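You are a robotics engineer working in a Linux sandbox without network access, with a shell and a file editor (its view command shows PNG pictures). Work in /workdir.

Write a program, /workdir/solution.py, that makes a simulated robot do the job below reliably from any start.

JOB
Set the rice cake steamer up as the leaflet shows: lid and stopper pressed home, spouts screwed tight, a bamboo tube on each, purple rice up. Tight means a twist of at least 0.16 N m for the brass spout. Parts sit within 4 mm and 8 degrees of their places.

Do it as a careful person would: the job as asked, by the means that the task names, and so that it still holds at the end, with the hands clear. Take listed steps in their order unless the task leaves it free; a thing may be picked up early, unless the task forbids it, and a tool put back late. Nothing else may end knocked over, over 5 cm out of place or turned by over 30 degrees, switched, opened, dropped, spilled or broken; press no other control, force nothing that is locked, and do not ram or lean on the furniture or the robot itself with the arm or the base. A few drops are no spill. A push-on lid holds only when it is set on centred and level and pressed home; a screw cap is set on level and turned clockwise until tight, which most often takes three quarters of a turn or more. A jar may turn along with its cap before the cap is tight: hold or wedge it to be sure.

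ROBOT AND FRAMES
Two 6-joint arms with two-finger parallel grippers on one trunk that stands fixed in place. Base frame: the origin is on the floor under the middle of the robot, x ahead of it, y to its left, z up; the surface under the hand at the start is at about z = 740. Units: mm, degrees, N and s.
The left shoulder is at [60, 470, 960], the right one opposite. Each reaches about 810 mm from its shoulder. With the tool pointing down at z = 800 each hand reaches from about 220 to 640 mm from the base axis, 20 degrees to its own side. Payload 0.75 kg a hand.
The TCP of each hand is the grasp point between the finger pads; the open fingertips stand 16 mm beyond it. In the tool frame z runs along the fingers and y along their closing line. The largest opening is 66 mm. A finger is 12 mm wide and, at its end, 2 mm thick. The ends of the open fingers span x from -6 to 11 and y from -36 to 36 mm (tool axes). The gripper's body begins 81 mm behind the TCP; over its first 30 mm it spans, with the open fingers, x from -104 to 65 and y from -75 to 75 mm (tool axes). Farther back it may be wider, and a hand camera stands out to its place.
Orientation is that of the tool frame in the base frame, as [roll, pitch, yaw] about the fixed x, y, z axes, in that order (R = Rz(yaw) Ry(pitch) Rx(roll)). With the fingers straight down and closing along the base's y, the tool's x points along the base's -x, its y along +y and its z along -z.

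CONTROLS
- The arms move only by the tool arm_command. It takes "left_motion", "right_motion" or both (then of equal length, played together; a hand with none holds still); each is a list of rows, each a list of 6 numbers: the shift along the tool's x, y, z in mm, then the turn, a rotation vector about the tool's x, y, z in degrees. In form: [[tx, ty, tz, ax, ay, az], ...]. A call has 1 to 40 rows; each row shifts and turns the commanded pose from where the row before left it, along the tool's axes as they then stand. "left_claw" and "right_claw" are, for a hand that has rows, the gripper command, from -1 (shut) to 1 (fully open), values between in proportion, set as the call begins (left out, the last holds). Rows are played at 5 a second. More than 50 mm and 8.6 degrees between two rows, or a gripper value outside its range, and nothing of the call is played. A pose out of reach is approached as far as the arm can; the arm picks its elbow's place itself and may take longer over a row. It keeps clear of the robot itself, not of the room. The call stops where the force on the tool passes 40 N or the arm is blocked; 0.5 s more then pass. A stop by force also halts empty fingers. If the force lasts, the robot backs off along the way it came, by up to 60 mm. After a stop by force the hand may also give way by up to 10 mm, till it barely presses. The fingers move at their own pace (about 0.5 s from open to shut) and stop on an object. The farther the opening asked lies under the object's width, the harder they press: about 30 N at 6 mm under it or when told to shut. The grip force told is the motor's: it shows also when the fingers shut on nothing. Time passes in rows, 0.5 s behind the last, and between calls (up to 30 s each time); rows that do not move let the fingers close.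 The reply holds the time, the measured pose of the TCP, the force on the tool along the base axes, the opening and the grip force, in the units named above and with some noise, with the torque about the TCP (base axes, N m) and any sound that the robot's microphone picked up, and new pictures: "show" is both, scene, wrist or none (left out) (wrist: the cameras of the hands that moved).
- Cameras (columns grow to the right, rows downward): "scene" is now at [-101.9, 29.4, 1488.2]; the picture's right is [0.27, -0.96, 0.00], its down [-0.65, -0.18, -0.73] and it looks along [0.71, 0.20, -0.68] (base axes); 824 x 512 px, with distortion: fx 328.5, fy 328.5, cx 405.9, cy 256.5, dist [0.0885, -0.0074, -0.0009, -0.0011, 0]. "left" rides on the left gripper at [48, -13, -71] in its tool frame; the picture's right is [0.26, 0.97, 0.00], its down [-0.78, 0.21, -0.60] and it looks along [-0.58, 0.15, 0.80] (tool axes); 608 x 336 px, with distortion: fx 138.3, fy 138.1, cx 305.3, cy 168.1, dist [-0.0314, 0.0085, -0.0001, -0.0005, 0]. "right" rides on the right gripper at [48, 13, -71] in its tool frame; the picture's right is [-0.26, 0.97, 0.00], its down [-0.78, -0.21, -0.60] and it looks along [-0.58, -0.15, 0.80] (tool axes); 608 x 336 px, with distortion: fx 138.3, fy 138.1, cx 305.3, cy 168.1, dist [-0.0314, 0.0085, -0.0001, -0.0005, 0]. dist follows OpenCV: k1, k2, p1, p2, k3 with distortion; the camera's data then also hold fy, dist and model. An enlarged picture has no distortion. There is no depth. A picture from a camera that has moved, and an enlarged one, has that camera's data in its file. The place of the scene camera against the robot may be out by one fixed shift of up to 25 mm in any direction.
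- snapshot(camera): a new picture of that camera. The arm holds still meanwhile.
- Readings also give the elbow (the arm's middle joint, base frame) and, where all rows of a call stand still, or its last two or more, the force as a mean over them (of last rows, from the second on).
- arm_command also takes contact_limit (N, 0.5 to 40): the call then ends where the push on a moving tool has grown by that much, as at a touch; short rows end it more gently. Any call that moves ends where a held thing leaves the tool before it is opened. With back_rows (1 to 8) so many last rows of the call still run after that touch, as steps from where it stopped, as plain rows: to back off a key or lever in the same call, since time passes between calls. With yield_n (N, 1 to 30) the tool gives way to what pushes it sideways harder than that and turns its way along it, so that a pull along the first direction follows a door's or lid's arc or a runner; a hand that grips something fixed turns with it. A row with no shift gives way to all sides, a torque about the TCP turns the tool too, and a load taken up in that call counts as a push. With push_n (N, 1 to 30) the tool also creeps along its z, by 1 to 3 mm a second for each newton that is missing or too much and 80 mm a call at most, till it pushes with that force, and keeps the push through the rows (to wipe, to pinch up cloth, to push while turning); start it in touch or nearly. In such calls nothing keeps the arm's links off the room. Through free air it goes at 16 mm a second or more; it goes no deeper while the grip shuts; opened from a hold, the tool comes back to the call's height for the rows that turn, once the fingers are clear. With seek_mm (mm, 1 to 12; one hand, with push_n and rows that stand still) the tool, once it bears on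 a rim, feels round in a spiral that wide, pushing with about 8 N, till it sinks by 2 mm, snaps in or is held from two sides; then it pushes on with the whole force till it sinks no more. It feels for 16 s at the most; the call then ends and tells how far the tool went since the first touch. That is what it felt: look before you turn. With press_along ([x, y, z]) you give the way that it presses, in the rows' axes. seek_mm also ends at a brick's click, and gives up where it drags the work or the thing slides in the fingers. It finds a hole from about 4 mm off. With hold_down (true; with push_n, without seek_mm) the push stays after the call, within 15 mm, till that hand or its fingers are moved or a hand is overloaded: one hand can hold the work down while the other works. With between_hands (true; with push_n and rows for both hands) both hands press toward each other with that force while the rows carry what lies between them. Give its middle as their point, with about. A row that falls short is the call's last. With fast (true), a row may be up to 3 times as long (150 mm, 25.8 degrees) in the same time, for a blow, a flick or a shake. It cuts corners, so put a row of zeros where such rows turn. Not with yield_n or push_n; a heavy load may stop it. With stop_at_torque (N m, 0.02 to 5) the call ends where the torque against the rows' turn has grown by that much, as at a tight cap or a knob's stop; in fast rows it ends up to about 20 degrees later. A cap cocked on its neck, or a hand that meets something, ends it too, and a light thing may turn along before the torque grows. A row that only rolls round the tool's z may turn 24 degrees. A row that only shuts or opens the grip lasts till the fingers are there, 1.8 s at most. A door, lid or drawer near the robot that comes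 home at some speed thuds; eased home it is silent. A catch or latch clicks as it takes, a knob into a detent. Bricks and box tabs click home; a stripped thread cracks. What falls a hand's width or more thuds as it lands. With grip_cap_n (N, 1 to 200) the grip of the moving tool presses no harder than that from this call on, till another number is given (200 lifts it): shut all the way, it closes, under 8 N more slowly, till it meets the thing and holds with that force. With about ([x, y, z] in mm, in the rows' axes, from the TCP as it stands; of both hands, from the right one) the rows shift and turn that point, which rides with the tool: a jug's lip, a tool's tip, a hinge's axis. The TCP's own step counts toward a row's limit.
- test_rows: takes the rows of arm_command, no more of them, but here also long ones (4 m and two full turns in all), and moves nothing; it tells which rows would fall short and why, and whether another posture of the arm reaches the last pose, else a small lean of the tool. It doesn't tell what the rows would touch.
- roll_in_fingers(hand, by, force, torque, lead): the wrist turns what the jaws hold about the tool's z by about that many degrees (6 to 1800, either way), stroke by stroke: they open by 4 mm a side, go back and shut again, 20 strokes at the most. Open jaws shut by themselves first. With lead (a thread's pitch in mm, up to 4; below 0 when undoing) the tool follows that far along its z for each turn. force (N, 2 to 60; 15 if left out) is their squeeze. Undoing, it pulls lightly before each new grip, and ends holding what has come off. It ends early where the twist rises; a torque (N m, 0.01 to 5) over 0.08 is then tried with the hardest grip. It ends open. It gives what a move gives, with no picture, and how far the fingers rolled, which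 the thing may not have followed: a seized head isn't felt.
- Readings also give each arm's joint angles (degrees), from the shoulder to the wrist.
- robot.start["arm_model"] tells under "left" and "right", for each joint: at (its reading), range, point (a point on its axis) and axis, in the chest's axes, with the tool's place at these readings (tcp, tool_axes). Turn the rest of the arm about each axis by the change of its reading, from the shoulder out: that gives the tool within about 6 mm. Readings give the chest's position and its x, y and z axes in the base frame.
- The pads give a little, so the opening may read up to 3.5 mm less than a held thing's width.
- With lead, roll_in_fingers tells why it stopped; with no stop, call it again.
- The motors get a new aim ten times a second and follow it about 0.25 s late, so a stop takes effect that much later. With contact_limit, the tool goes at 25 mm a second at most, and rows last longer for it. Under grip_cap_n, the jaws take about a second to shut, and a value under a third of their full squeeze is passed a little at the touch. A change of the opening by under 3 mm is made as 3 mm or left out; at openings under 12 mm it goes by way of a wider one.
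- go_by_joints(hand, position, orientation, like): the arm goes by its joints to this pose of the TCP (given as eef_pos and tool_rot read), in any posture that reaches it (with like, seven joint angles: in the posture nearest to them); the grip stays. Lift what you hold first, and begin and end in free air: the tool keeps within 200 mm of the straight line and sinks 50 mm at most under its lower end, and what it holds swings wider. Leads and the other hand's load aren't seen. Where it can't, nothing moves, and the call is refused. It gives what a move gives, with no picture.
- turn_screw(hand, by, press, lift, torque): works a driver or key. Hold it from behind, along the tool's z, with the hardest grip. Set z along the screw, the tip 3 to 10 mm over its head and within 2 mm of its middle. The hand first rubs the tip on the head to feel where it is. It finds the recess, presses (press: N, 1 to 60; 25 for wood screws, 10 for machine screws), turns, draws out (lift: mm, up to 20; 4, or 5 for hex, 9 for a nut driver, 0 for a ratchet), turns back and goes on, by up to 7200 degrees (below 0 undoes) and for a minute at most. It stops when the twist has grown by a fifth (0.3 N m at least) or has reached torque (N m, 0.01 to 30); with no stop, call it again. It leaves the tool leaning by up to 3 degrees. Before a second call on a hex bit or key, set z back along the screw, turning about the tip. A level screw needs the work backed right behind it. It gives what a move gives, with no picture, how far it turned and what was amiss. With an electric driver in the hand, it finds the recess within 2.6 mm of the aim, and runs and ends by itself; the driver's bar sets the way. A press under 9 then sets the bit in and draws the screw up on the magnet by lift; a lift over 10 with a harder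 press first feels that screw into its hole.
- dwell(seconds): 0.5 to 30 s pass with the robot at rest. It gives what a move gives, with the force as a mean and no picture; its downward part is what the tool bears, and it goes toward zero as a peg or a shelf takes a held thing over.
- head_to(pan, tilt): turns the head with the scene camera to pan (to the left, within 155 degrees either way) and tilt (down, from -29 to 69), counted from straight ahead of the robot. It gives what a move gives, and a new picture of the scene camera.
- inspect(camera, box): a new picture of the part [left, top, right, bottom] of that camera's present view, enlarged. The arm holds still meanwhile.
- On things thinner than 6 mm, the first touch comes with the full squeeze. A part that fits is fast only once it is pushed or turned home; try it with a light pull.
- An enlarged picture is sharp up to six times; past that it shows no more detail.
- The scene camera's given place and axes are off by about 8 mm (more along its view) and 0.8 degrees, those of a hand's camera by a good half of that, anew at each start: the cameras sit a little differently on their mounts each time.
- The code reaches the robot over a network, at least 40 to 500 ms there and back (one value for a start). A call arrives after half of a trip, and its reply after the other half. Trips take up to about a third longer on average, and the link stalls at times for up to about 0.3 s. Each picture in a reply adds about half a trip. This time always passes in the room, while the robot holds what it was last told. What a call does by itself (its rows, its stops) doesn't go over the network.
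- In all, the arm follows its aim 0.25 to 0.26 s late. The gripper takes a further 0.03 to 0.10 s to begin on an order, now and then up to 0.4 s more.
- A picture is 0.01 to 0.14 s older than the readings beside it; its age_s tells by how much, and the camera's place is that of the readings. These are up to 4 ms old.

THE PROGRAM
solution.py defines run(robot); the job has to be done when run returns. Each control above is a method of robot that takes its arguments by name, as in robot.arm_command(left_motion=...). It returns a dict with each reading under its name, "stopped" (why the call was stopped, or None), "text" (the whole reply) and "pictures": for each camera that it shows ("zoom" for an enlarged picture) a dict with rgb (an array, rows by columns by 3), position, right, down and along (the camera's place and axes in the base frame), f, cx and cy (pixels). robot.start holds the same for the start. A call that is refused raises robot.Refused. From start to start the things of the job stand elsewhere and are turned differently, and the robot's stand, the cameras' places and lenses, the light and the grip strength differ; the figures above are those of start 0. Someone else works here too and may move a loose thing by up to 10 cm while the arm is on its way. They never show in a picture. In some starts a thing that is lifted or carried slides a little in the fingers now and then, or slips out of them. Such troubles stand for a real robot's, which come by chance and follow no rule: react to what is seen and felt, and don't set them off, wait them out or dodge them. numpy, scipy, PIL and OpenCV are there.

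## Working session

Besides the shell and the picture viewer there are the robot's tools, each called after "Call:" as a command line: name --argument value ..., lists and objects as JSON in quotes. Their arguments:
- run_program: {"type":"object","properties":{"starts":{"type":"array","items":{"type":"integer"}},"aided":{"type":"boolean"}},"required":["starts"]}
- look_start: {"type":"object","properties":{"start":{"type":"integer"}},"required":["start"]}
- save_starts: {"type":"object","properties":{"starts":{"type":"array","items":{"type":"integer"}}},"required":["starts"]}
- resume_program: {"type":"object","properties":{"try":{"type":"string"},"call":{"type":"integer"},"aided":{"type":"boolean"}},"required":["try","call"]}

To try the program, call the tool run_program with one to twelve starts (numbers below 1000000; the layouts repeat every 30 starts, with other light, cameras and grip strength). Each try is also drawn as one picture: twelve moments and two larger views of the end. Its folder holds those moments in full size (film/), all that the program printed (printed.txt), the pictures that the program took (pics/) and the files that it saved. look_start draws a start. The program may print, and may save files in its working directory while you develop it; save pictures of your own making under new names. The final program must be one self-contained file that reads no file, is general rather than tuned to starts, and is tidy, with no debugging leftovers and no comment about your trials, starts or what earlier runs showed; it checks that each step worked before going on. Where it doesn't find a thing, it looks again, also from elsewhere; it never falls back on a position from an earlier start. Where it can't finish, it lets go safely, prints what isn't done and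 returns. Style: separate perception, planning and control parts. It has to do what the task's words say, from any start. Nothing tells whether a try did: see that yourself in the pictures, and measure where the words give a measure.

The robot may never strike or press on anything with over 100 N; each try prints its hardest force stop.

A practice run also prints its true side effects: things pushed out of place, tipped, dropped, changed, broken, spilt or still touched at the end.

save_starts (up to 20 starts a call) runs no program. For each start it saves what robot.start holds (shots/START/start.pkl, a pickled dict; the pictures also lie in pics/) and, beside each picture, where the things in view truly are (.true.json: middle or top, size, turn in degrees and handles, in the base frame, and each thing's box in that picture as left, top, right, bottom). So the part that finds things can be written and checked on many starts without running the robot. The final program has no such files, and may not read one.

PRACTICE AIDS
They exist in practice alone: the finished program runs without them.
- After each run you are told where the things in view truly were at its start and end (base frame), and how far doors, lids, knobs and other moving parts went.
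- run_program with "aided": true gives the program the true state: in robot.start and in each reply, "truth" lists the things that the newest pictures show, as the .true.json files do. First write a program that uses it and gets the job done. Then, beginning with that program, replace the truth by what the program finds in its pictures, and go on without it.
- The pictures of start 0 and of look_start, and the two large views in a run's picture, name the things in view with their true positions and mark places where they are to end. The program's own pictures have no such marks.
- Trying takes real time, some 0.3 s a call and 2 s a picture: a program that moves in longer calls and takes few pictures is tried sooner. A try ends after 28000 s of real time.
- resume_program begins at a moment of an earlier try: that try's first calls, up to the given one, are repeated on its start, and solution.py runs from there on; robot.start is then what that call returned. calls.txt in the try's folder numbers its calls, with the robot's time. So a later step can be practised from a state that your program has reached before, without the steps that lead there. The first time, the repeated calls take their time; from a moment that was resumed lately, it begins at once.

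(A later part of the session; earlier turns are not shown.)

```bash
cd /workdir; cat src/50_control* src/55_skills*
```

```text
# ========================================================================= control

def claw_for(gap):
    return float(np.clip(2 * gap / FULL_GAP - 1, -1, 1))


class Arm:
    """Drives one soft arm. The aim is set ahead of the wanted posture by the joints' sag and friction."""
    FRICTION = np.array([0.2, 1.07, 0.52, 0.25, 0.3, 0.33])     # degrees of lag in either direction
    SAG = np.array([0, -0.19, -0.08, 0, 0, 0])                  # degrees per N m of the arm's weight
    STIFFNESS = np.array([2.0, 4.5, 4.0, 1.0, 1.9, 0.25])       # N m per degree
    WRIST = [3, 4]

    def __init__(self, robot, world, side):
        self.robot, self.world, self.side, self.hand = robot, world, side, world.hands[side]
        self.aim, self.aim_known = self.hand.posture.q + self.sag(self.hand.posture.q), False
        self.lag = np.array([-self.FRICTION, self.FRICTION])     # learnt lag when going back and forth

    def sag(self, q):
        return self.SAG * gravity_torques(self.side, q)

    def reading(self, name):
        return np.array(self.world.reply[f"{self.side}_{name}"])

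    def resting_aim(self, q):
        return q + self.sag(q) + self.lag.mean(0)

    def as_read(self, joints):
        return joints - self.hand.posture.deviation(joints)

    def anchor(self):
        """Sets the aim anew where it is not known exactly. The hand has to be in free air."""
        self.aim, self.aim_known = self.resting_aim(self.hand.posture.q), True
        T, q = tool_pose(self.side, self.aim), self.aim * np.where(np.isin(range(6), (0, 3, 5)), -SIDES[self.side], 1)
        self.world.note(self.robot.go_by_joints(
            hand=self.side, position=T[:3, 3].tolist(), like=np.insert(q, 2, 0).tolist(),
            orientation=Rotation.from_matrix(T[:3, :3]).as_euler("xyz", degrees=True).tolist()))

    def play(self, aims, gap=None, **options):
        """Plays aims (joint angles), five a second; gives the reason if the robot stopped early."""
        rows, ends = [], []
        for aim in aims:
            last = ends[-1] if ends else self.aim
            step = to_step(inv(tool_pose(self.side, last)) @ tool_pose(self.side, aim))
            count = 1 + int(max(norm(step[:3]) / 46, norm(step[3:]) / 8, np.abs(aim - last).max() / 8))
            for end in np.linspace(last, aim, count + 1)[1:]:
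                rows.append(to_step(inv(tool_pose(self.side, last)) @ tool_pose(self.side, end)).tolist())
                ends.append(last := end)
        if gap is not None:
            options[self.side + "_claw"] = claw_for(gap)
        size = int(np.ceil(len(rows) / np.ceil(len(rows) / 40)))
        for first in range(0, len(rows), size):
            reply = self.robot.arm_command(**{self.side + "_motion": rows[first:first + size]}, **options)
            self.world.note(reply)
            if reply["stopped"]:
                self.aim, self.aim_known = self.resting_aim(self.hand.posture.q), False
                return reply["stopped"]
            self.aim = ends[first:first + size][-1]
        return None

    def follow(self, path, speed=150.0, gap=None, learn=True):
        """Runs along true joint postures at about that speed, and comes to rest without pressing."""
        start = self.hand.posture.q
        path = self.timed(np.array([start] + [self.as_read(joints) for joints in path]), speed)
        middle, half = self.lag.mean(0), (self.lag[1] - self.lag[0]) / 2
        ways = np.clip(np.diff(path, axis=0) * (len(path) - 1) / (0.12 * half), -1, 1)
        aims = [q + self.sag(q) + middle + way * half for q, way in zip(path[1:], ways)]
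        stopped = self.play(aims + [aims[-1], self.resting_aim(path[-1])], gap)
        if stopped:
            raise Setback(f"the {self.side} arm was stopped: {stopped}")
        if learn and self.aim_known:
            moved = (np.abs(ways[-1]) == 1) & (np.abs(path[-1] - start) > 0.15 * half)
            self.lag[(ways[-1] > 0).astype(int), range(6)] += moved * np.clip(0.6 * (path[-1] - self.hand.posture.q),
                                                                              -0.3, 0.3)
            self.lag[1] = np.maximum(self.lag[1], self.lag[0] + 0.4 * self.FRICTION)

    def timed(self, path, speed):
        """Resamples a path at five postures a second, easing in and out."""
        tools = tool_pose(self.side, path)
        lengths = np.max([norm(np.diff(tools[:, :3, 3], axis=0)), 4.5 * np.abs(np.diff(path, axis=0)).max(1)], 0)
        along = np.r_[0, np.cumsum(lengths + 1e-6)]
        count = int(along[-1] / (speed / 5))
        count += 1 + min(3, count + int(along[-1] > 4))
        paces = np.minimum(np.minimum(np.arange(count) + 1, count - np.arange(count)), 3)
        stations = np.r_[0, np.cumsum(paces)] / paces.sum() * along[-1]
        return np.array([np.interp(stations, along, column) for column in path.T]).T

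    def straight_path(self, T):
        step = to_step(inv(self.hand.pose) @ T)
        path = self.hand.joints_for(between(self.hand.pose, T, 2 + int(max(norm(step[:3]) / 5, norm(step[3:]) / 2))))
        if joint_room(path).min() < min(joint_room(self.hand.joints) - 1, -8) or path[:, 2].min() < 15 \
                or np.abs(np.diff(path, axis=0, prepend=[self.hand.joints])).max() > 30:
            raise Setback(f"out of the {self.side} arm's reach")
        return path

    def line(self, T, speed=60.0, gap=None, learn=True):
        self.follow(self.straight_path(T), speed, gap, learn)

    def settle(self, T, tolerance=1.5):
        """Goes to a nearby pose in free air and corrects until it is reached."""
        for _ in range(4):
            step = to_step(inv(self.hand.pose) @ T)
            if norm(step[:3]) < tolerance and norm(step[3:]) < tolerance:
                break
            self.line(T, 40)

    def bend(self, joints, free, point, wanted, axes=(0, 1)):
        """Changes only some joints, so that a point of the tool frame gets to a place along some base axes."""
        steps, axes = np.eye(6)[free], list(axes)
        for _ in range(2):
            places = apply(self.hand.pose_at(np.vstack([joints, joints + steps])), [point])[:, 0, axes]
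            J = (places[1:] - places[0]).T
            joints = joints + np.linalg.solve(J.T @ J + 0.3 * np.eye(len(free)), J.T @ (wanted[axes] - places[0])) @ steps
        return joints

    def trim(self, point, wanted, tolerance=0.4):
        """Brings a point of the tool frame over a place by the wrist, whose joints hardly stick."""
        for _ in range(5):
            if norm((wanted - apply(self.hand.pose, [point])[0])[:2]) < tolerance:
                break
            step = self.bend(self.hand.joints, self.WRIST, point, wanted) - self.hand.joints
            self.play([self.aim + np.clip(0.85 * step, -1, 1)])

    def dip(self, point, wanted):
        """Lowers a point of the tool frame to a place. The elbow, whose play would lead it aside, stays still."""
        path, free = [self.hand.joints], [1, *self.WRIST]
        for station in np.linspace(apply(self.hand.pose, [point])[0], wanted, 5)[1:]:
            path.append(self.bend(path[-1], free, point, station, (0, 1, 2)))
        self.follow(path[1:], 12, learn=False)

    def swivel(self, point, rolls, offsets=0.0, **options):
        """Rolls the tool about a point of its frame, and moves that point sideways, by the wrist alone."""
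        start, half = self.hand.joints, (self.lag[1] - self.lag[0]) / 2
        stations = apply(self.hand.pose, [point]) + np.zeros((len(rolls), 3)) + offsets
        path = np.array([self.bend(start + roll * np.eye(6)[5], self.WRIST, point, station)
                         for roll, station in zip(rolls, stations)]) - start
        leads = half * np.clip(np.diff(path, axis=0, prepend=0) / 0.03, -1, 1) * np.isin(range(6), self.WRIST)
        return self.play([*(self.aim + path + leads), self.aim + path[-1], self.aim + path[-1]], **options)

    def roll_to(self, point, angle):
        """Rolls the last joint to an angle, about a point of the tool frame."""
        by = angle - self.hand.posture.q[5]
        self.swivel(point, np.linspace(0, by, 2 + int(abs(by) / 7.5))[1:])

    def stir(self, point, radius):
        """Moves a point of the tool frame round a level spiral and back to its middle."""
        phase = np.linspace(0, 1, 33)[1:]
        radii = radius * np.minimum(phase / 0.6, np.minimum(1, (1 - phase) / 0.1))
        self.swivel(point, 0 * phase, radii[:, None] * rz(1080 * phase)[:, :3, 0])

    def press(self, T, force, rows=5, **options):
        """Aims at a pose and, beyond it, for a force (base axes) on what the hand bears on."""
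        joints = self.hand.joints_for(T)
        frames = joint_frames(self.side, joints)
        torques = joint_torques(frames, frames[-1][:3, 3], np.asarray(force, float))
        half = (self.lag[1] - self.lag[0]) / 2
        aim = self.resting_aim(self.as_read(joints)) + torques / self.STIFFNESS \
            + half * np.clip(torques / self.STIFFNESS / (0.5 * half), -1, 1)
        return self.play([*np.linspace(self.aim, aim, rows + 1)[1:], aim, aim, aim], **options)

    def relax(self):
        self.play(np.linspace(self.aim, self.resting_aim(self.hand.posture.q), 3)[1:])

    def grip(self, gap):
        self.play([self.aim] * 3, gap)
        return self.hand.gap



class Worker:
    """One arm's skills: going somewhere, taking a thing, and putting it in its place."""
    STROKE = 160.0              # the last joint rolls between minus and plus this angle when it screws
    # Twist (N m; the job asks for 0.16) and the push (N) that keeps the boiler from turning along, try by try.
    FINAL_STROKES = ((0.22, 6), (0.2, 9), (0.18, 4))

    def __init__(self, robot, world, planner, side):
        self.world, self.planner, self.side = world, planner, side
        self.arm, self.hand = Arm(robot, world, side), world.hands[side]
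        self.grip, self.origin = None, None     # the last grip, and the pose at which its thing was taken

    def route(self, T, gap=None):
        if not self.arm.aim_known:
            self.arm.anchor()
        return self.planner.route(self.hand, self.hand.joints_for(T), max(gap or 0.0, self.hand.gap))

    def travel(self, T, gap=None):
        self.arm.follow(self.route(T, gap), gap=gap)

    def approach(self, goal, thing, gap=None):
        """Travels to a goal near a thing, and makes sure on the way that the thing is still there."""
        path = self.route(goal(), gap)
        far = np.flatnonzero(norm(self.hand.pose_at(path)[:, :3, 3] - goal()[:3, 3]) > 90)
        if thing is not None and len(far) > 1:
            self.arm.follow(path[:far[-1] + 1], gap=gap)
            self.sight(thing, 30)
            path = self.route(goal(), gap)
        self.arm.follow(path, gap=gap)

    def park(self):
        """Goes out of the way and out of the scene camera's view. A held thing keeps its lean."""
        spot = shift(290, 450 * SIDES[self.side], 1060)
        if self.hand.held is None:
            T = spot @ tool_down()
        else:
            attitude = shift(*-self.hand.pose[:3, 3]) @ self.hand.pose
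            xs, headings = combinations([0, 60, 120, 180], ALL_ROUND)
            tools = spot @ shift(xs, -60 * SIDES[self.side]) @ rz(headings) @ attitude
            costs = self.planner.cost(self.hand, tools[:, None], self.hand.gap) + xs / 100
            T = tools[costs.argmin()] if np.isfinite(costs.min()) else self.hand.pose
        if norm(to_step(inv(self.hand.pose) @ T)) > 30:
            self.travel(T)

    def withdraw(self):
        """Gets clear after a setback. What is still held stays in the fingers."""
        self.arm.relax()
        if self.hand.held is not None and self.hand.gap < self.grip.width - 6:
            self.let_go().lost = True
        if self.hand.held is None and self.grip is not None and self.hand.gap < self.grip.opening - 3:
            self.arm.grip(self.grip.opening)
        if self.hand.held is not None or self.planner.clearance(self.hand, self.hand.joints, self.hand.gap) < 15:
            away = self.hand.pose @ shift(z=-HOVER) if self.hand.held is None else shift(z=LIFT) @ self.hand.pose
            tools = between(self.hand.pose, away, 4)
            for T in tools[joint_room(self.hand.joints_for(tools)) > -5][-1:]:
                self.arm.line(T, learn=False)
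        self.park()

    def calibrate(self, things):
        """Learns how the arm and its camera truly stand from its own fingers and from views of some things."""
        self.world.look(self.side, [self.hand.fingers], 10)
        for thing in things:
            self.peer(thing.middle, 400)

    def peer(self, point, margin=130.0):
        """Takes the hand's camera to where it sees a point well; gives the views that it got."""
        T = self.planner.viewpoint(self.hand, point)
        if T is None:
            return []
        self.travel(T)
        view = self.world.view(self.side, point[None], margin)
        self.world.register(view, self.world.all(BOILER, LID, SPOUT, CORK, TUBE, *FLAT))
        return [view]

    def sight(self, thing, margin=20.0):
        """Looks at a thing with the hand's camera, or else the head's. It is given up if it fits in neither."""
        tried = False
        for name in (self.side, "scene"):
            if self.world.shown(self.world.expected_view(name), thing) > 0.25:
                tried = True
                if thing in self.world.look(name, [thing], margin, self.world.all(BOILER, LID, SPOUT, CORK, TUBE)):
                    return
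        if tried:
            (thing.chain[-1] if thing.fitted else thing).lost = True
            raise Setback(f"the {thing.kind.name} is not where it was")

    def in_hand(self):
        """The held thing's pose in the tool frame."""
        return inv(self.hand.pose) @ self.hand.held.pose

    def over(self, place, height):
        """The tool pose that has the held thing at some height over its place."""
        return shift(z=height) @ place.targets[0] @ inv(self.in_hand())

    def reach(self, thing, grip, grasp):
        """Brings the open fingers round a thing."""
        self.grip = grip
        self.approach(lambda: thing.pose @ grasp @ shift(z=-HOVER), thing, grip.opening)
        for back in (HOVER, HOVER / 2):
            self.arm.settle(thing.pose @ grasp @ shift(z=-back), 3.0)
            self.sight(thing)
        self.arm.line(thing.pose @ grasp)
        self.arm.settle(thing.pose @ grasp)

    def squeeze(self, thing):
        gap = self.arm.grip(0)
        if abs(gap + 1 - self.grip.width) > 3.5:
            thing.doubt([4, 4, 1, 2, 2, 5], shift(*thing.middle))
            raise Setback(f"the fingers closed to {gap:.0f} mm on the {thing.kind.name}")

    def take(self, plan):
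        """Grips a thing. If it is fitted to another, that one is held by it."""
        thing = plan.thing
        self.reach(thing, plan.grip, plan.grasp)
        self.squeeze(thing)
        self.hand.held, self.origin = thing.chain[-1] if thing.fitted else thing, thing.pose
        self.hand.held.attach(self.hand.tool)
        self.hand.held.doubt([1, 4, 1, 4, 2, 4], self.hand.pose)
        for height, sigma in ((self.grip.height, 0.3), (self.grip.height + 20, 0.5)):
            across = apply(inv(self.grip.tool), on_axis(height))[0, 1]
            self.world.expect(thing, height, 1, across, sigma, self.hand.tool)

    def lift(self):
        self.arm.line(shift(z=LIFT) @ self.hand.pose, learn=False)
        self.check_hold()

    def check_hold(self):
        """Sees how the thing sits in the fingers now; it may have slid."""
        thing = self.hand.held
        for camera, slide in ((self.side, 2), (self.side, 7), ("scene", 2)):
            thing.doubt([slide, 0.2, slide, 0.5, 2 * slide, 0.5], self.hand.pose)
            if self.hand.gap > self.grip.width - 6 and self.world.look(camera, [thing], 5 * slide):
                return
        raise Setback(f"the {thing.kind.name} is not as it was in the fingers")

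    def placing_costs(self, place):
        tools = place.targets @ inv(self.in_hand())
        return self.planner.placing_costs(self.hand, tools, self.grip.opening, place.entry, margin=-3)

    def bring(self, place):
        """Carries the held thing to just over a place; gives the one of its poses that was chosen."""
        costs, thing = self.placing_costs(place), self.hand.held
        if not np.isfinite(costs.min()):
            raise Setback(f"the {thing.kind.name} cannot be placed as it is held")
        place = place.only(costs.argmin())
        self.approach(lambda: self.over(place, place.entry + OVER), place.base)
        self.check_hold()
        if place.base is not None:
            self.sight(place.base)
        self.arm.line(self.over(place, place.entry + 5), learn=False)
        if place.entry:
            thing.doubt([1, 0.1, 1, 0.2, 2, 0.2], self.hand.pose)
            steamer = self.world.group(place.base.chain[-1])
            self.world.look(self.side, [thing], 30, steamer)
            self.world.look("scene", [place.base, thing], 15, steamer)
            self.arm.settle(self.over(place, place.entry + 5), 3.0)
            self.arm.trim(self.in_hand()[:3, 3], place.targets[0, :3, 3])
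        return place

    def lower(self, place, height):
        self.arm.dip(self.in_hand()[:3, 3], place.targets[0, :3, 3] + height * UP)

    def set_down(self, place):
        self.lower(place, -1)
        thing = self.release(place.base)
        self.back_off()
        self.sight(thing)

    def put_aside(self):
        """Puts down what is held, in the way it rested before."""
        if self.hand.held is not None:
            targets = self.planner.aside(self.hand, self.hand.held, self.origin)
            self.set_down(self.bring(Place(None, targets if len(targets) else self.origin[None])))

    def insert(self, place, height, slack):
        """Lowers the held thing into its place, to some height over it. If it sticks on the rim, it feels round."""
        thing = self.hand.held
        self.lower(place, max(height, place.entry - 8))
        for radius in (3, 5, None):
            if height + 1 < place.offset(thing)[2] < place.entry - 4:
                self.lower(place, height)
            if place.offset(thing)[2] > height + slack:
                self.arm.press(shift(z=-2) @ self.hand.pose, -2 * UP, 2)
            if place.offset(thing)[2] <= height + slack:
                return
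            if radius:
                self.arm.stir(self.in_hand()[:3, 3], radius)
        raise Setback(f"the {thing.kind.name} does not go in")

    def push_fit(self, place):
        """Inserts the held thing and presses it home."""
        self.world.sounds.clear()
        self.insert(place, 3.0, 3.0)
        home = self.press_home()
        thing = self.release(place.base)
        if home:
            self.world.seat(thing, place)
        self.back_off()
        self.sight(thing)
        if not home:
            raise Setback(f"the {thing.kind.name} did not snap home")

    def press_home(self):
        """Presses straight down, harder and harder, until something snaps."""
        for force in (12, 18, 24, 30, 36, 44):
            if "snap" in self.world.sounds or self.arm.press(self.hand.pose, -force * UP, 3):
                break
        self.arm.relax()
        return "snap" in self.world.sounds

    def drag(self, move):
        """Slides the held boiler over the table, bearing a part of its weight."""
        boiler, start = self.hand.held, self.hand.pose
        try:
            self.arm.line(shift(*move, 6) @ start, 40, learn=False)
            self.arm.line(shift(*move, -1) @ start, 20, learn=False)
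        finally:
            self.let_go()
            boiler.put(shift(*boiler.middle[:2], TABLE) @ rz(bearing(boiler.pose[:3, 0])), [5, 5, 0.5, 0.3, 0.3, 6])

    def let_go(self, base=None):
        """In the belief, the held thing no longer rides with the hand."""
        thing, self.hand.held = self.hand.held, None
        thing.attach(base)
        return thing

    def release(self, base=None):
        """Opens the fingers; the thing drops a little and rights itself."""
        thing = self.let_go(base)
        thing.doubt([1.5, 1.5, 2, 3, 3, 3], shift(*thing.pose[:3, 3]))
        self.arm.grip(self.grip.opening)
        return thing

    def back_off(self):
        if self.hand.gap < self.grip.opening - 3:
            self.arm.grip(self.grip.opening)
        self.arm.line(self.hand.pose @ shift(z=-HOVER), learn=False)

    def screw(self, spout, socket):
        """Turns a spout that sits between the open fingers clockwise, stroke by stroke, until it bears
        on its seat. It counts as tight only if a slow stroke with a fresh grip then meets the full twist."""
        bears, finals = False, list(self.FINAL_STROKES)
        for _ in range(12):
            if not bears:
                bears = self.stroke(spout, socket, np.linspace(-self.STROKE, self.STROKE, 44), 0.09, 4)
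            elif not finals:
                break
            elif not self.stroke(spout, socket, np.arange(0, 36, 3) - self.STROKE, *finals.pop(0)):
                bears = False
            elif self.height_on_stud(spout, socket) > 3:
                self.stroke(spout, socket, np.linspace(self.STROKE, -self.STROKE, 44), 0.5, 0)
                bears = False
            else:
                self.world.seat(spout, socket)
                self.back_off()
                return
        raise Setback("the spout does not get tight")

    def height_on_stud(self, spout, socket):
        self.sight(spout, 45)
        offset = socket.offset(spout)
        if norm(offset[:2]) > 4 or offset[2] > 9:
            raise Setback("the spout is not on its stud")
        return offset[2]

    def stroke(self, spout, socket, angles, torque, push):
        """Grips a spout by its nut, with the fingertips clear of the lid, and rolls the last joint
        through some angles while pressing down; tells whether the twist reached the given torque."""
        pivot = apply(inv(NUT_GRIP.tool), on_axis(NUT_GRIP.height))[0]
        self.arm.roll_to(pivot, angles[0])
        self.height_on_stud(spout, socket)
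        nut = apply(spout.pose, on_axis(NUT_GRIP.height))[0]
        for _ in range(4):
            self.arm.trim(pivot, nut, 0.7)
            if -1.0 < (apply(self.hand.pose, [pivot])[0] - nut)[2] < 1.8:
                break
            self.arm.dip(pivot, nut + 0.4 * UP)
        self.squeeze(spout)
        self.arm.press(self.hand.pose, -push * UP, 2)
        stopped = self.arm.swivel(pivot, angles[1:] - angles[0], stop_at_torque=torque)
        self.arm.relax()
        self.arm.grip(self.grip.opening)
        spout.doubt([0.3, 0.3, 1.5, 1, 1, 0], shift(*spout.middle))
        spout.chain[-1].doubt([1.5, 1.5, 0, 0, 0, 1], shift(*spout.middle))
        return "torque" in (stopped or "")
```

```bash
cd /workdir; cat src/60_job*; cat dev/full.py dev/x1.py dev/guard.py; cat dev/tools.py
```

```text
# ============================================================================= job

class Job:
    """The leaflet's steps in their order. What to do next is always read off the belief."""
    MOST_STEPS, MOST_SETBACKS = 80, 20

    def __init__(self, robot):
        self.robot, self.world = robot, World(robot)
        self.surveyor, self.planner = Surveyor(self.world), Planner(self.world)
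        self.workers = {side: Worker(robot, self.world, self.planner, side) for side in SIDES}
        self.unsure, self.inspected, self.calibrated = True, False, False

    def run(self):
        setbacks = 0
        for _ in range(self.MOST_STEPS):
            try:
                if self.unsure:
                    self.take_stock()
                if self.advance():
                    self.inspected, self.planner.variety = False, 0.0
                elif self.inspected:
                    print("The steamer is set up.")
                    return
                else:
                    self.unsure = True
            except (Setback, self.robot.Refused) as problem:
                print("Setback:", problem)
                setbacks, self.unsure = setbacks + 1, True
                self.planner.variety = min(self.planner.variety + 1.0, 4.0)
                if setbacks > self.MOST_SETBACKS:
                    break
        self.give_up()

    def advance(self):
        """Does the next step; tells whether there was one."""
        lid = self.world.one(LID)
        if not lid.fitted:
            self.close_lid(lid, self.world.one(BOILER))
            return True
        studs = sorted(STUDS, key=lambda stud: -norm(apply(lid.pose, [[*stud, 0]])[0] - shoulder("right")))
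        sockets = [Place(lid, shift(*stud, LID_TOP) @ rz(ALL_ROUND), STUD_TOP - LID_TOP) for stud in studs]
        open_sockets = [socket for socket in sockets if not getattr(self.seated(SPOUT, socket, 8), "fitted", False)]
        if open_sockets:
            if not self.pull_closer(lid, open_sockets):
                self.fit_spout(lid, min(open_sockets, key=lambda socket: self.seated(SPOUT, socket, 8) is None))
            return True
        if not self.world.one(CORK).fitted:
            self.fit_stopper(lid, self.world.one(CORK))
            return True
        nozzles = [Place(lid, shift(z=NUT_TOP) @ socket.poses, SPOUT.height - NUT_TOP) for socket in sockets]
        tubes = [self.seated(TUBE, nozzle, 3.5) for nozzle in nozzles]
        for tube in self.world.all(TUBE):
            tube.fitted = tube in tubes
            tube.attach(lid) if tube.fitted else None
        if None in tubes:
            self.fit_tube(nozzles[tubes.index(None)])
        return None in tubes

    def seated(self, kind, place, height):
        """The thing of a kind that stands at a place, at most so high over it."""
        for thing in self.world.all(kind):
            offset = place.offset(thing)
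            if norm(offset[:2]) < 4 and -6 < offset[2] < height and lean(thing.pose) < 8 and not self.holder(thing):
                return thing
        return None

    def holder(self, thing):
        return next((worker for worker in self.workers.values() if worker.hand.held is thing), None)

    def loose(self, kind):
        things = [thing for thing in self.world.all(kind) if not thing.fitted]
        if not things:
            raise Setback(f"a {kind.name} is not to be seen")
        return things

    def use(self, side):
        """One arm works at a time; the other keeps out of the way."""
        self.workers["left" if side == "right" else "right"].park()
        return self.workers[side]

    def take_stock(self):
        """Clears the view, checks all that is known and searches for what is not."""
        for worker in self.workers.values():
            worker.withdraw()
        if self.world.head is None:
            self.world.aim_head()
        self.surveyor.survey()
        if not self.calibrated:
            self.use("right").calibrate([self.world.one(GREEN_TRAY), self.world.one(BOILER)])
            self.use("left").calibrate([self.world.one(BOILER), self.world.one(LID)])
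            self.calibrated = True
        for point in self.surveyor.hiding_places():
            side = "left" if point[1] > 0 else "right"
            if any(self.surveyor.missing(kind) for kind in (TUBE, SPOUT, CORK)) and not self.workers[side].hand.held:
                self.surveyor.find_small(self.use(side).peer(point), 450)
        self.unsure, self.inspected = False, True

    def bring(self, things, place, sides, grips=None):
        """Gets one of some things over a place, clearing the way first where need be.
        Gives the worker that holds it and the chosen pose of the place."""
        for side, worker in self.workers.items():
            if worker.hand.held in things and np.isfinite(worker.placing_costs(place).min()):
                return worker, self.use(side).bring(place)
            if worker.hand.held is not None:
                self.use(side).put_aside()
        for side in sides:
            worker = self.use(side)
            for _ in range(6):
                plan = self.planner.next_move(worker.hand, things, place, grips)
                if not plan:
                    break
                worker.take(plan)
                worker.lift()
                if plan.place is place:
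                    return worker, worker.bring(place)
                worker.set_down(worker.bring(plan.place))
        raise Setback(f"there is no way to take the {things[0].kind.name}")

    def close_lid(self, lid, boiler):
        """Puts the lid on as drawn, with a stud square to the handles, and presses it home."""
        studs = np.c_[STUDS, np.zeros(3)]
        turn = min((0, 60), key=lambda a: self.planner.boiler_move(apply(boiler.pose @ rz(a), studs))[1])
        rim = Place(boiler, shift(z=LID_SEAT) @ rz(turn + np.arange(0, 360, 120)), BOILER.height - LID_SEAT)
        worker, rim = self.bring([lid], rim, ("left", "right"))
        worker.push_fit(rim)

    def pull_closer(self, lid, sockets):
        """Slides the boiler nearer if the hand could not stand upright over a stud; tells whether it did."""
        studs = np.array([socket.targets[0, :3, 3] for socket in sockets])
        if norm((studs - shoulder("left"))[:, :2]).max() < UPRIGHT_REACH + 4:
            return False
        move = self.planner.boiler_move(studs)[0]
        if norm(move) < 10:
            return False
        for side, worker in self.workers.items():
            if worker.hand.held is not None:
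                self.use(side).put_aside()
        worker = self.use("left")
        plan = self.planner.plan(worker.hand, lid, Place(None, shift(*move)[None] @ lid.pose))
        if not plan:
            raise Setback("the boiler is out of reach")
        worker.take(plan)
        worker.drag(move)
        worker.back_off()
        worker.sight(lid, 30)
        return True

    def fit_spout(self, lid, socket):
        """Screws a spout onto a stud. Only the left hand can stand upright over the studs,
        so the right one first sets the spout down on the lid, between them."""
        left, spout = self.workers["left"], self.seated(SPOUT, socket, 8)
        if spout is not None:
            plan = self.planner.plan(self.use("left").hand, spout, None, [NUT_GRIP])
            if not plan:
                raise Setback("the spout on its stud is out of reach")
            left.reach(spout, NUT_GRIP, plan.grasp)
        else:
            ready = [spout for spout in self.loose(SPOUT) if self.ready(spout, socket)]
            if not ready:
                gaps = rz([30, 150, 270]) @ shift(52, 0, LID_TOP)
                gaps = gaps[norm((lid.pose @ gaps)[:, :2, 3] - shoulder("left")[:2]) < UPRIGHT_REACH + 6]
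                place = Place(lid, (gaps[:, None] @ rz(ALL_ROUND)).reshape(-1, 4, 4))
                worker, place = self.bring(self.loose(SPOUT), place, ("right", "left"))
                worker.set_down(place)
                self.use("left")
                return
            socket = self.bring(ready, socket, ("left",), [NUT_GRIP])[1]
            left.insert(socket, 5, 2.5)
            spout = left.release(lid)
        left.screw(spout, socket)

    def ready(self, spout, socket):
        """Whether the left hand has a spout by its nut, or can take it so."""
        left = self.workers["left"]
        if self.holder(spout):
            return self.holder(spout) is left and left.grip is NUT_GRIP
        return spout.upright and bool(self.planner.plan(left.hand, spout, socket, [NUT_GRIP]))

    def fit_stopper(self, lid, cork):
        neck = Place(lid, shift(z=LID.height - CORK_PLUG) @ rz(ALL_ROUND), CORK_PLUG)
        worker, neck = self.bring([cork], neck, ("left", "right"))
        worker.push_fit(neck)

    def fit_tube(self, nozzle):
        worker, nozzle = self.bring(self.loose(TUBE), nozzle, ("right", "left"))
        worker.insert(nozzle, 0.0, 3.0)
        tube = worker.release(nozzle.base)
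        worker.back_off()
        worker.sight(tube)

    def give_up(self):
        """Puts down what is held, clears the hands, and tells what is not done."""
        for worker in self.workers.values():
            for action in (worker.withdraw, worker.put_aside, worker.park):
                try:
                    action()
                except (Setback, self.robot.Refused) as problem:
                    print("Setback:", problem)
        for kind in (LID, SPOUT, CORK, TUBE):
            fitted = sum(thing.fitted for thing in self.world.known if thing.kind is kind)
            if fitted < Surveyor.CENSUS[kind]:
                print(f"Not done: {kind.name}, {fitted} of {Surveyor.CENSUS[kind]} fitted.")


def run(robot):
    Job(robot).run()
def brief(w):
    return ' '.join(f"{t.kind.name[:3]}{np.round(t.middle).astype(int).tolist()}l{lean(t.pose):.0f}{'F' if t.fitted else ''}".replace(' ','') for t in w.things)
def wrapm(cls,name,after=None,before=None):
    f=getattr(cls,name)
    def g(s,*a,**k):
        if before: before(s,*a,**k)
        r=f(s,*a,**k)
        if after: after(s,r,*a,**k)
        return r
    setattr(cls,name,g)
_print=print
def print(*a): _print(f'[{LOG[0].n}]',*a); say('PRINT',*a)
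def off(s,place,thing=None): return np.round(place.offset(thing or s.hand.held),1)
wrapm(Job,'advance',before=lambda s: (say('STEP real %.0f'%(time.time()-T0),brief(s.world)),checkpoint('job',s)))
wrapm(Job,'take_stock',after=lambda s,r: say('STOCK',brief(s.world)))
wrapm(Worker,'take',before=lambda s,p: say('TAKE',s.side,p.thing.kind.name,p.thing.middle,f"cost {p.cost:.1f} pitch {180-lean(p.grip.tool):.0f} roll {int(p.grip.tool[2,0]>0)} h {p.grip.height} aux {p.place is not None and p.place.base is None}"),after=lambda s,r,p: say('TOOK gap',s.hand.gap))
wrapm(Worker,'check_hold',after=lambda s,r: (say('HOLD',np.round(apply(s.in_hand(),on_axis(s.grip.height))[0],1),'axis',np.round(s.in_hand()[:3,2],2)),versus(s.world,[s.hand.held])))
wrapm(Worker,'bring',after=lambda s,r,p: say('BROUGHT',off(s,r),'lean %.1f'%lean(s.hand.held.pose),'q',np.round(s.hand.joints)))
wrapm(Worker,'lower',after=lambda s,r,p,h: say('LOWERED to',h,off(s,p),'F',s.arm.reading('force')))
wrapm(Worker,'insert',after=lambda s,r,p,*a: say('INSERTED',off(s,p)))
wrapm(Arm,'stir',after=lambda s,r,*a: state(s,'STIR'))
wrapm(Arm,'swivel',after=lambda s,r,p,rolls,*a,**k: k and state(s,f'ROLL {s.hand.posture.q[5]:.1f} {k} {bool(r)}'))
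wrapm(Worker,'squeeze',before=lambda s,t: say('SQUEEZE',t.kind.name,np.round(apply(inv(s.hand.pose)@t.pose,on_axis(s.grip.height))[0],1)))
wrapm(World,'seat',before=lambda s,t,p: (say('SEAT',t.kind.name,np.round(p.offset(t),1),'lean %.1f'%lean(t.pose)),versus(s,[t,p.base])))
wrapm(Worker,'sight',after=lambda s,r,t,*a: versus(s.world,[t]))
T0=time.time(); _sig.alarm(3600)
_run=run
def run(robot):
    LOG[0]=robot=Log(robot)
    try:
        if RESUME: job=restore(robot.r,RESUME); job.run()
        else: _run(robot)
    except Exception: say(traceback.format_exc()); raise
    say('END real %.0f'%(time.time()-T0))
Job.MOST_SETBACKS=5
RESUME=None
RESUME='020_start47/ck_job_91.pkl'
def screw(self, spout, socket):
    pivot = np.array([PAD_MIDDLE, 0, 11])
    for stroke in range(6):
        self.arm.roll_to(pivot, -self.STROKE)
        self.sight(spout, 45)
        nut = apply(spout.pose, on_axis(10))[0]
        for _ in range(3):
            if abs(nut - apply(self.hand.pose, [pivot])[0])[2] > 0.8:
                self.arm.dip(pivot, nut)
        self.arm.trim(pivot, nut, 0.6)
        say('GRIPAT',apply(self.hand.pose, [pivot])[0]-nut)
        self.squeeze(spout)
        self.arm.press(self.hand.pose, -4 * UP, 2)
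        if self.arm.roll_to(pivot, self.STROKE, stop_at_torque=0.08):
            self.arm.press(self.hand.pose, -12 * UP, 2)
            for i in range(35):
                self.arm.swivel(pivot, [1.0, 2.0])
                if i%3==2: self.world.view('scene',corners(LID,socket.base.pose),20); versus(self.world,[spout,socket.base])
                if 'crack' in ' '.join(self.world.sounds): break
            raise SystemExit
        self.arm.relax()
        self.arm.grip(self.grip.opening)
        spout.doubt([0.3, 0.3, 1.5, 1, 1, 0], shift(*spout.middle))
Worker.screw=screw
import signal as _sig
def _late(*a): raise SystemExit('development watchdog: real-time budget used up')
_sig.signal(_sig.SIGALRM,_late); _sig.alarm(600)

# ---------------------------------------------------------------- development only
import pickle, time, traceback
np.set_printoptions(precision=2, suppress=True, linewidth=200)
class Log:
    def __init__(s,robot):
        s.r=robot; s.n=0; s.Refused=robot.Refused; s.start=robot.start; s.truth={}; s.t=0; s.add('start',{},robot.start)
    def add(s,n,kw,r):
        d={k:v for k,v in r.items() if k!='pictures'}
        d['pictures']={k:{a:b for a,b in v.items() if a!='rgb'} for k,v in (r.get('pictures') or {}).items()}
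        if r.get('truth') and r.get('pictures'): s.truth=r['truth']
        s.t=r.get('t',s.t)
        with open('log.pkl','ab') as f: pickle.dump((n,kw,d),f)
        if 'left_eef_pos' in r:
            e=extra(r)
            if e: say('   reply:',e[:300])
    def __getattr__(s,n):
        def f(**kw):
            r=getattr(s.r,n)(**kw); s.n+=1; s.add(n,kw,r); return r
        return f
LOG=[None]
def extra(r):
    ks=('t:','left_','right_','chest','head pan','left joints','right joints','stops so far')
    return ' | '.join(l for l in r['text'].split('\n') if l and not l.startswith(ks))
def say(*a):
    with open('debug.txt','a') as f: f.write(' '.join(map(str,[f'[{LOG[0].n} {LOG[0].t:.0f}s]' if LOG[0] else '',*a]))+'\n')
NAMES={'steamer boiler':(BOILER,52.5),'steamer lid':(LID,20),'cork stopper':(CORK,14.5),'brass spout':(SPOUT,20),'bamboo tube':(TUBE,75),'green tray':(GREEN_TRAY,11),'blue tray':(BLUE_TRAY,7)}
def truth_pose(o):
    k,h=NAMES[o['name']]; return k,shift(*o['centre'])@rz(o['yaw'])@ry(o['tilt'] if o['tilt']>3 else 0)@shift(z=-h)
def versus(world,things=None):
    out=[]
    for t in things or world.things:
        c=[o for o in LOG[0].truth if o['name'] in NAMES and NAMES[o['name']][0] is t.kind]
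        if c:
            o=min(c,key=lambda o:norm(np.array(o['centre'])-t.middle)); out.append(f"{t.kind.name} true {o['centre']} y{o['yaw']:.0f} t{o['tilt']} err {np.round(t.middle-o['centre'],1)} lean {lean(t.pose):.1f} y{bearing(t.pose[:3,0]):.0f}")
    say('   vs',' | '.join(out))
_Match=Match
PICS=[True]
class Match(_Match):
    def __init__(s,view,kinds,poses,spread,blockers):
        super().__init__(view,kinds,poses,spread,blockers)
        say('   match',' '.join(f"{k.name}:{sc:.2f}/{len(o)} d{np.round(s.steps[6*i:6*i+6],1)}" for i,(k,sc,o) in enumerate(zip(kinds,s.scores,s.outlines))))
        if PICS[0]:
            im=(255*(view.rgb/255)**.75).astype(np.uint8)
            for i,o in enumerate(s.outlines):
                if len(o):
                    for T,c in ((poses[i],(255,80,255)),(s.pose(i),(0,255,255) if s.scores[i]>World.GOOD_FIT else (255,0,0))):
                        for u,v in np.round(o.at(T)[0]).astype(int):
                            if 0<=u<im.shape[1] and 0<=v<im.shape[0]: im[v,u]=c
            cv2.putText(im,' '.join(f'{k.name}:{x:.2f}' for k,x in zip(kinds,s.scores)),(2,im.shape[0]-4),0,.45,(255,255,0))
            cv2.imwrite(f'm{LOG[0].n:04d}.png',im[...,::-1])
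def state(arm,label='',T=None):
    h=arm.hand; e='' if T is None else f'err {np.round(h.pose[:3,3]-T[:3,3],1)} {np.round(to_step(h.pose@inv(T))[3:],1)}'
    say(label,arm.side[0],np.round(h.pose[:3,3],1),e,'F',arm.reading('force'),'T',arm.reading('ft_torque'),'gap',h.gap,arm.reading('grip_force'))
_follow=Arm.follow
def follow(s,path,*a,**k):
    try: _follow(s,path,*a,**k)
    finally: state(s,' follow',s.hand.pose_at(path[-1]))
Arm.follow=follow
_press=Arm.press
def press(s,T,force,*a,**k):
    r=_press(s,T,force,*a,**k); state(s,f' press {np.round(force,1)}',T); return r
Arm.press=press
class _P(pickle.Pickler):
    def persistent_id(s,o):
        if isinstance(o,Log): return 'robot'
        if isinstance(o,type) and globals().get(o.__name__) is o: return 'g:'+o.__name__
        if isinstance(o,Kind):
            for n,v in globals().items():
                if v is o: return 'g:'+n
    def reducer_override(s,o):
        c=type(o)
        if globals().get(c.__name__) is c and c.__module__==Log.__module__ and not isinstance(o,BaseException): return (object.__new__,(c,),o.__dict__)
        return NotImplemented
class _U(pickle.Unpickler):
    def persistent_load(s,i): return LOG[0] if i=='robot' else globals()[i[2:]]
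def checkpoint(name,obj):
    with open(f'ck_{name}_{LOG[0].n}.pkl','wb') as f: _P(f).dump(obj)
    say('CHECKPOINT',name)
def restore(robot,path):
    LOG[0]=Log(robot); LOG[0].n=int(path.rsplit('_',1)[1][:-4])
    with open('/workdir/runs/'+path,'rb') as f: return _U(f).load()
```

```bash
cd /workdir; cat src/38_survey*; for k in 32 37 42 44 45 48 34 41; do echo "== $k"; grep PRINT runs/023_start$k/debug.txt | cut -c1-150; done
```

```text
def floor_grid(pitch, low=(150, -620), high=(800, 620)):
    return np.array(combinations(*[np.arange(a, b, pitch) for a, b in zip(low, high)])).T


def propose(view, kind, spots, rests, known=(), count=6):
    """Likely poses of a kind of thing in a view, the best first. Each of the ways of resting is tried
    at each of the spots, by colour and then by those edges that the known things do not explain."""
    spots = spots[view.at(np.ones(view.size[::-1]), spots + kind.height / 3 * UP) > 0]
    if len(spots) == 0:
        return []
    per_mm = view.focus[0] / np.median(norm(spots - view.eye))
    colours = colour_scores(view, kind, spots, rests, per_mm) if kind.paints else np.ones((len(rests), len(spots)))
    maps, found = view.edge_maps(max(0.5 * kind.pitch * per_mm, 1.0)) * uncovered(view, known), []
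    cells = np.floor(spots[:, :2] / (40 + kind.radius)) @ [1000, 1]
    for rest, colour in zip(rests, colours):
        for cell in np.unique(cells[colour > 0.3]):
            chosen = np.flatnonzero((cells == cell) & (colour > 0.3))
            chosen = chosen[colour[chosen] > 0.7 * colour[chosen].max()]
            anchor = shift(*spots[chosen].mean(0)) @ rest
            outline = Outline(view, kind, anchor, spacing=max(4, kind.size * per_mm / 8))
            if len(outline) >= 12:
                points = apply(rest, outline.points) + spots[chosen, None]
                support = view.edge_support(maps, view.project(points), outline.at(anchor)[1])
                scores = support * outline.share ** 0.5 * (0.5 + colour[chosen])
                found.append((scores.max(), shift(*spots[chosen[scores.argmax()]]) @ rest))
    poses, marks = [], on_axis(0, kind.height) + [0.3 * kind.radius * (len(kind.turns) > 1), 0, 0]
    for _, T in sorted(found, key=lambda entry: -entry[0]):
        if len(poses) < count and all(norm(apply(T, marks) - apply(other, marks)).max() > 12 for other in poses):
            poses.append(T)
    return poses


def uncovered(view, things):
    """A mask of the picture without some things' silhouettes."""
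    mask = np.ones(view.size[::-1], np.uint8)
    for thing in things:
        points = apply(thing.pose, Outline(view, thing.kind, thing.pose).points)
        if len(points) > 2:
            cv2.fillConvexPoly(mask, cv2.convexHull(view.project(points).astype(np.int32)), 0)
    return cv2.erode(mask, np.ones((7, 7)))


def colour_scores(view, kind, spots, rests, per_mm):
    """For each rest and spot, the share of the thing that would have its proper colour."""
    paint, reach = view.paint(kind.paints), 1 + int(min(2 * kind.size, 120) * per_mm)
    nearby = cv2.dilate(cv2.blur(view.paint(kind.paints[:1]), (5, 5)), np.ones((reach, reach)))
    scores, likely = np.zeros((len(rests), len(spots))), {}
    for rest, score in zip(rests, scores):
        level = round(apply(rest, on_axis(kind.height / 2))[0, 2])
        if level not in likely:
            likely[level] = view.at(nearby, spots + level * UP) > 0.4
        score[likely[level]] = view.at(paint, apply(rest, kind.probes) + spots[likely[level], None]).mean(1)
    return scores


def evidence(match):
    """How much speaks for a fit: its edges and, on a tube, the rice at the upper end."""
    kind, view = match.kinds[0], match.view
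    rice = view.at(view.paint(["rice"]), apply(match.pose(0), on_axis(149)))[0] if kind is TUBE else 0.0
    return (match.scores[0] - 0.3) * match.outlines[0].share + 0.15 * rice


def rest_doubt(kind, T, sideways):
    """Doubt, along and about the base axes, of a thing that rests on a floor."""
    if kind is LID:
        return [sideways, sideways, 2, 2, 2, 3]
    if kind.lying is None:
        return [sideways, sideways, 0.5, 0.3, 0.3, 3]
    return [sideways, sideways, 1, 1.5, 1.5, 3] if abs(T[2, 2]) > 0.99 else [sideways, sideways, 2, 4, 4, 7]


class Surveyor:
    """Finds the things that are not known yet, or are no longer where they were."""
    CENSUS = {BLUE_TRAY: 1, GREEN_TRAY: 1, BOILER: 1, LID: 1, LEAFLET: 1, TUBE: 3, SPOUT: 3, CORK: 1}
    SURE_FIT, CLEAR_FIT = 0.55, 0.7

    def __init__(self, world):
        self.world = world

    def missing(self, kind):
        return self.CENSUS[kind] - sum(thing.kind is kind and not thing.lost for thing in self.world.known)

    def survey(self):
        """Checks what is known against the scene camera, and searches its view for the rest."""
        tiles = [self.world.view("scene", np.array(combinations([250, 850], [y - 220, y + 220], [TABLE])).T)
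                 for y in (330, 0, -330)]
        for thing in self.world.things:
            if thing.parent is None:
                self.verify(max(tiles, key=lambda view: self.world.shown(view, thing)), thing)
        large = [kind for kind in (BLUE_TRAY, GREEN_TRAY, BOILER, LID, LEAFLET) if self.missing(kind)]
        whole = self.world.view("scene") if large else None
        for kind in large:
            self.find_large(whole, kind)
        self.find_small(tiles)

    def verify(self, view, thing):
        """Gives up a thing, or what stands loose on it, if it should show and does not."""
        thing.doubt([3, 3, 0, 0, 0, 2], shift(*thing.middle))
        group = self.world.group(thing)
        expected = [other for other in group if self.world.shown(view, other) > 0.4]
        found = self.world.register(view, group)
        if thing in expected and thing not in found:
            thing.lost = True
            return
        for other in expected:
            other.lost = other not in found and (other.kind is TUBE or not other.fitted)

    def find_large(self, whole, kind):
        """Finds a large thing roughly in the whole picture, then exactly in an enlarged one."""
        grid = floor_grid(kind.pitch)
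        spots, rests = np.c_[grid, np.full(len(grid), TABLE)], kind.rests()
        if kind is LID:
            over = [spots[norm(grid - boiler.middle[:2]) < 60] + 102 * UP for boiler in self.world.all(BOILER)]
            spots = np.vstack([self.world.floor(grid), *over])
        if kind is LEAFLET:
            spots = spots[spots[:, 0] > max([400] + [boiler.middle[0] for boiler in self.world.all(BOILER)])]
        rough = propose(whole, kind, spots, rests[:1] if kind in (BOILER, LID) else rests)
        for T in [T for T in rough if self.vacant(kind, T)][:3]:
            view = self.world.view("scene", corners(kind, T), 30)
            grid = floor_grid(kind.pitch / 2, T[:2, 3] - 12, T[:2, 3] + 13)
            former = [thing.pose for thing in self.world.known if thing.kind is kind]
            for thing in self.find([view], kind, np.c_[grid, np.full(len(grid), T[2, 3])], rests):
                if kind is BOILER:
                    self.turn_to_handles(view, thing, bearing(former[0][:3, 0]) if former else 0.0)
                return

    def turn_to_handles(self, view, boiler, former):
        """The boiler's heading is the one that puts its handles on the darkest pixels."""
        bars = np.vstack([np.linspace(rod.a, rod.b, 8) for rod in boiler_handles()])
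        headings = former + np.arange(-90.0, 90.0)
        points = apply(shift(*boiler.pose[:3, 3]) @ rz(headings), bars)
        tones = view.at(view.tones.mean(2), points)
        shown = ~boiler.hides(points.reshape(-1, 3), view.eye).reshape(tones.shape) & (tones > 0)
        darkness = ((np.median(tones) - tones) * shown).sum(1)
        boiler.put(shift(*boiler.pose[:3, 3]) @ rz(headings[darkness.argmax()]), rest_doubt(BOILER, boiler.pose, 20))
        self.world.register(view, self.world.group(boiler))

    def find_small(self, views, reach=2000.0):
        """Searches the floor, so far from the camera, for the tubes, spouts and stopper that are missing."""
        for kind in (TUBE, SPOUT, CORK):
            spots = self.world.floor(floor_grid(kind.pitch))
            for perch in self.perches(kind):
                spots = np.vstack([spots[norm(spots - perch) > 25], perch])
            for rests in ([] if kind is SPOUT else [kind.rests()[:2]]) + [kind.rests()]:
                if self.missing(kind) and views:
                    self.find(views, kind, spots[norm(spots - views[0].eye) < reach], rests)

    def perches(self, kind):
        """Where on the shut lid a kind of thing may sit."""
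        points = {CORK: [[0, 0, LID.height - CORK_PLUG + 2]], SPOUT: np.c_[STUDS, [LID_TOP + 4] * 3],
                  TUBE: np.c_[STUDS, [LID_TOP + NUT_TOP] * 3]}[kind]
        return [point for lid in self.world.all(LID) if lid.fitted for point in apply(lid.pose, points)]

    def hiding_places(self):
        """Points worth a look from elsewhere: first those behind tall things, then all over the table."""
        spots = [thing.middle[:2] + unit(thing.middle - self.world.head.pose[:3, 3])[:2] * (thing.kind.radius + 90)
                 for thing in self.world.all(TUBE) + self.world.all(BOILER) if not thing.fitted]
        return self.world.floor(np.vstack([*spots, floor_grid(220, (380, -440), (700, 450))]))

    def find(self, views, kind, spots, rests):
        """Adds the things of a kind that fit surely; those that fit clearly go first, as they may hide others."""
        found = []
        for least in (self.CLEAR_FIT, self.SURE_FIT) if kind.lying else (World.GOOD_FIT,):
            known, missing = self.world.all(TUBE, SPOUT, CORK), self.missing(kind)
            trials = [self.trial(view, kind, T) for view in views if missing
                      for T in propose(view, kind, spots, rests, known, 4 + 3 * missing) if self.vacant(kind, T)]
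            for match in sorted(trials, key=evidence, reverse=True):
                if self.missing(kind) and match.scores[0] > least and evidence(match) > 0.08 \
                        and self.vacant(kind, match.pose(0)) \
                        and colour_fits(match.view, kind, match.pose(0), self.world.blockers()):
                    found.append(self.world.add(kind, match.poses[0], rest_doubt(kind, match.poses[0], 50)))
                    self.world.belief.update(*self.world.relation(match.view, found[-1:]), match.information, match.pull)
        return found

    def trial(self, view, kind, T):
        middle = apply(T, on_axis(kind.height / 2))[0]
        A = adjoint(inv(T) @ shift(*middle))
        farther = A[:, :3] @ (middle - view.eye) * 0.02
        spread = A @ np.diag(np.square(rest_doubt(kind, T, 0.7 * kind.pitch))) @ A.T + np.outer(farther, farther)
        return Match(view, [kind], [T], spread + outline_noise(view, kind, T), [self.world.blockers()])

    def vacant(self, kind, T):
        """Whether a thing could be at a pose without passing through the known ones."""
        core = apply(T, on_axis(*np.linspace(0.45, 0.9, 5) * kind.height))
        solids = [thing for thing in self.world.things if thing.kind not in FLAT]
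        return kind in FLAT or all(thing.distance(core).min() > 6 for thing in solids)
== 32
[227 532s] PRINT Setback: no free path for the right arm
[542 1341s] PRINT Setback: the tube does not go in
[639 1556s] PRINT The steamer is set up.
== 37
[480 1208s] PRINT Setback: the tube does not go in
[515 1288s] PRINT Setback: no free path for the right arm
[522 1298s] PRINT Setback: no free path for the right arm
[529 1310s] PRINT Setback: no free path for the right arm
[536 1322s] PRINT Setback: no free path for the right arm
[569 1395s] PRINT The steamer is set up.
== 42
[179 460s] PRINT Setback: no free path for the right arm
[184 468s] PRINT Setback: no free path for the right arm
[189 481s] PRINT Setback: no free path for the right arm
[194 493s] PRINT Setback: no free path for the right arm
[199 504s] PRINT Setback: no free path for the right arm
[232 591s] PRINT Setback: no free path for the right arm
[244 628s] PRINT Not done: spout, 1 of 3 fitted.
[244 628s] PRINT Not done: stopper, 0 of 1 fitted.
[244 628s] PRINT Not done: tube, 0 of 3 fitted.
== 44
[506 1105s] PRINT Setback: no free path for the right arm
[509 1110s] PRINT Setback: no free path for the right arm
[512 1115s] PRINT Setback: no free path for the right arm
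[515 1120s] PRINT Setback: no free path for the right arm
[518 1125s] PRINT Setback: no free path for the right arm
[521 1130s] PRINT Setback: no free path for the right arm
[524 1134s] PRINT Setback: no free path for the right arm
[532 1159s] PRINT Not done: tube, 1 of 3 fitted.
== 45
[36 114s] PRINT Setback: the left arm was stopped: stopped in row 8 (left hand): the held thing left the tool; the commanded pose is now the measured 
[351 790s] PRINT Setback: the spout is not as it was in the fingers
[482 1064s] PRINT Setback: the stopper did not snap home
[519 1135s] PRINT Setback: the stopper did not snap home
[568 1236s] PRINT Setback: no free path for the right arm
[575 1245s] PRINT Setback: no free path for the right arm
[587 1274s] PRINT Not done: tube, 0 of 3 fitted.
== 48
[120 309s] PRINT Setback: the fingers closed to 20 mm on the spout
[136 346s] PRINT Setback: the fingers closed to 20 mm on the spout
[152 385s] PRINT Setback: the fingers closed to 20 mm on the spout
[168 424s] PRINT Setback: the fingers closed to 20 mm on the spout
[185 463s] PRINT Setback: the fingers closed to 20 mm on the spout
[203 508s] PRINT Setback: the fingers closed to 20 mm on the spout
[209 526s] PRINT Not done: spout, 0 of 3 fitted.
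[209 526s] PRINT Not done: stopper, 0 of 1 fitted.
[209 526s] PRINT Not done: tube, 0 of 3 fitted.
== 34
[62 151s] PRINT Setback: the lid did not snap home
[469 1066s] PRINT Setback: the stopper did not snap home
[510 1143s] PRINT Setback: the stopper did not snap home
[551 1227s] PRINT Setback: the stopper did not snap home
[591 1304s] PRINT Setback: the stopper did not snap home
[635 1388s] PRINT Setback: the stopper did not snap home
[639 1398s] PRINT Not done: stopper, 0 of 1 fitted.
[639 1398s] PRINT Not done: tube, 0 of 3 fitted.
== 41
[306 714s] PRINT Setback: the left arm was stopped: stopped in row 9 (left hand): the held thing left the tool; the commanded pose is now the measured
[524 1167s] PRINT The steamer is set up.
```

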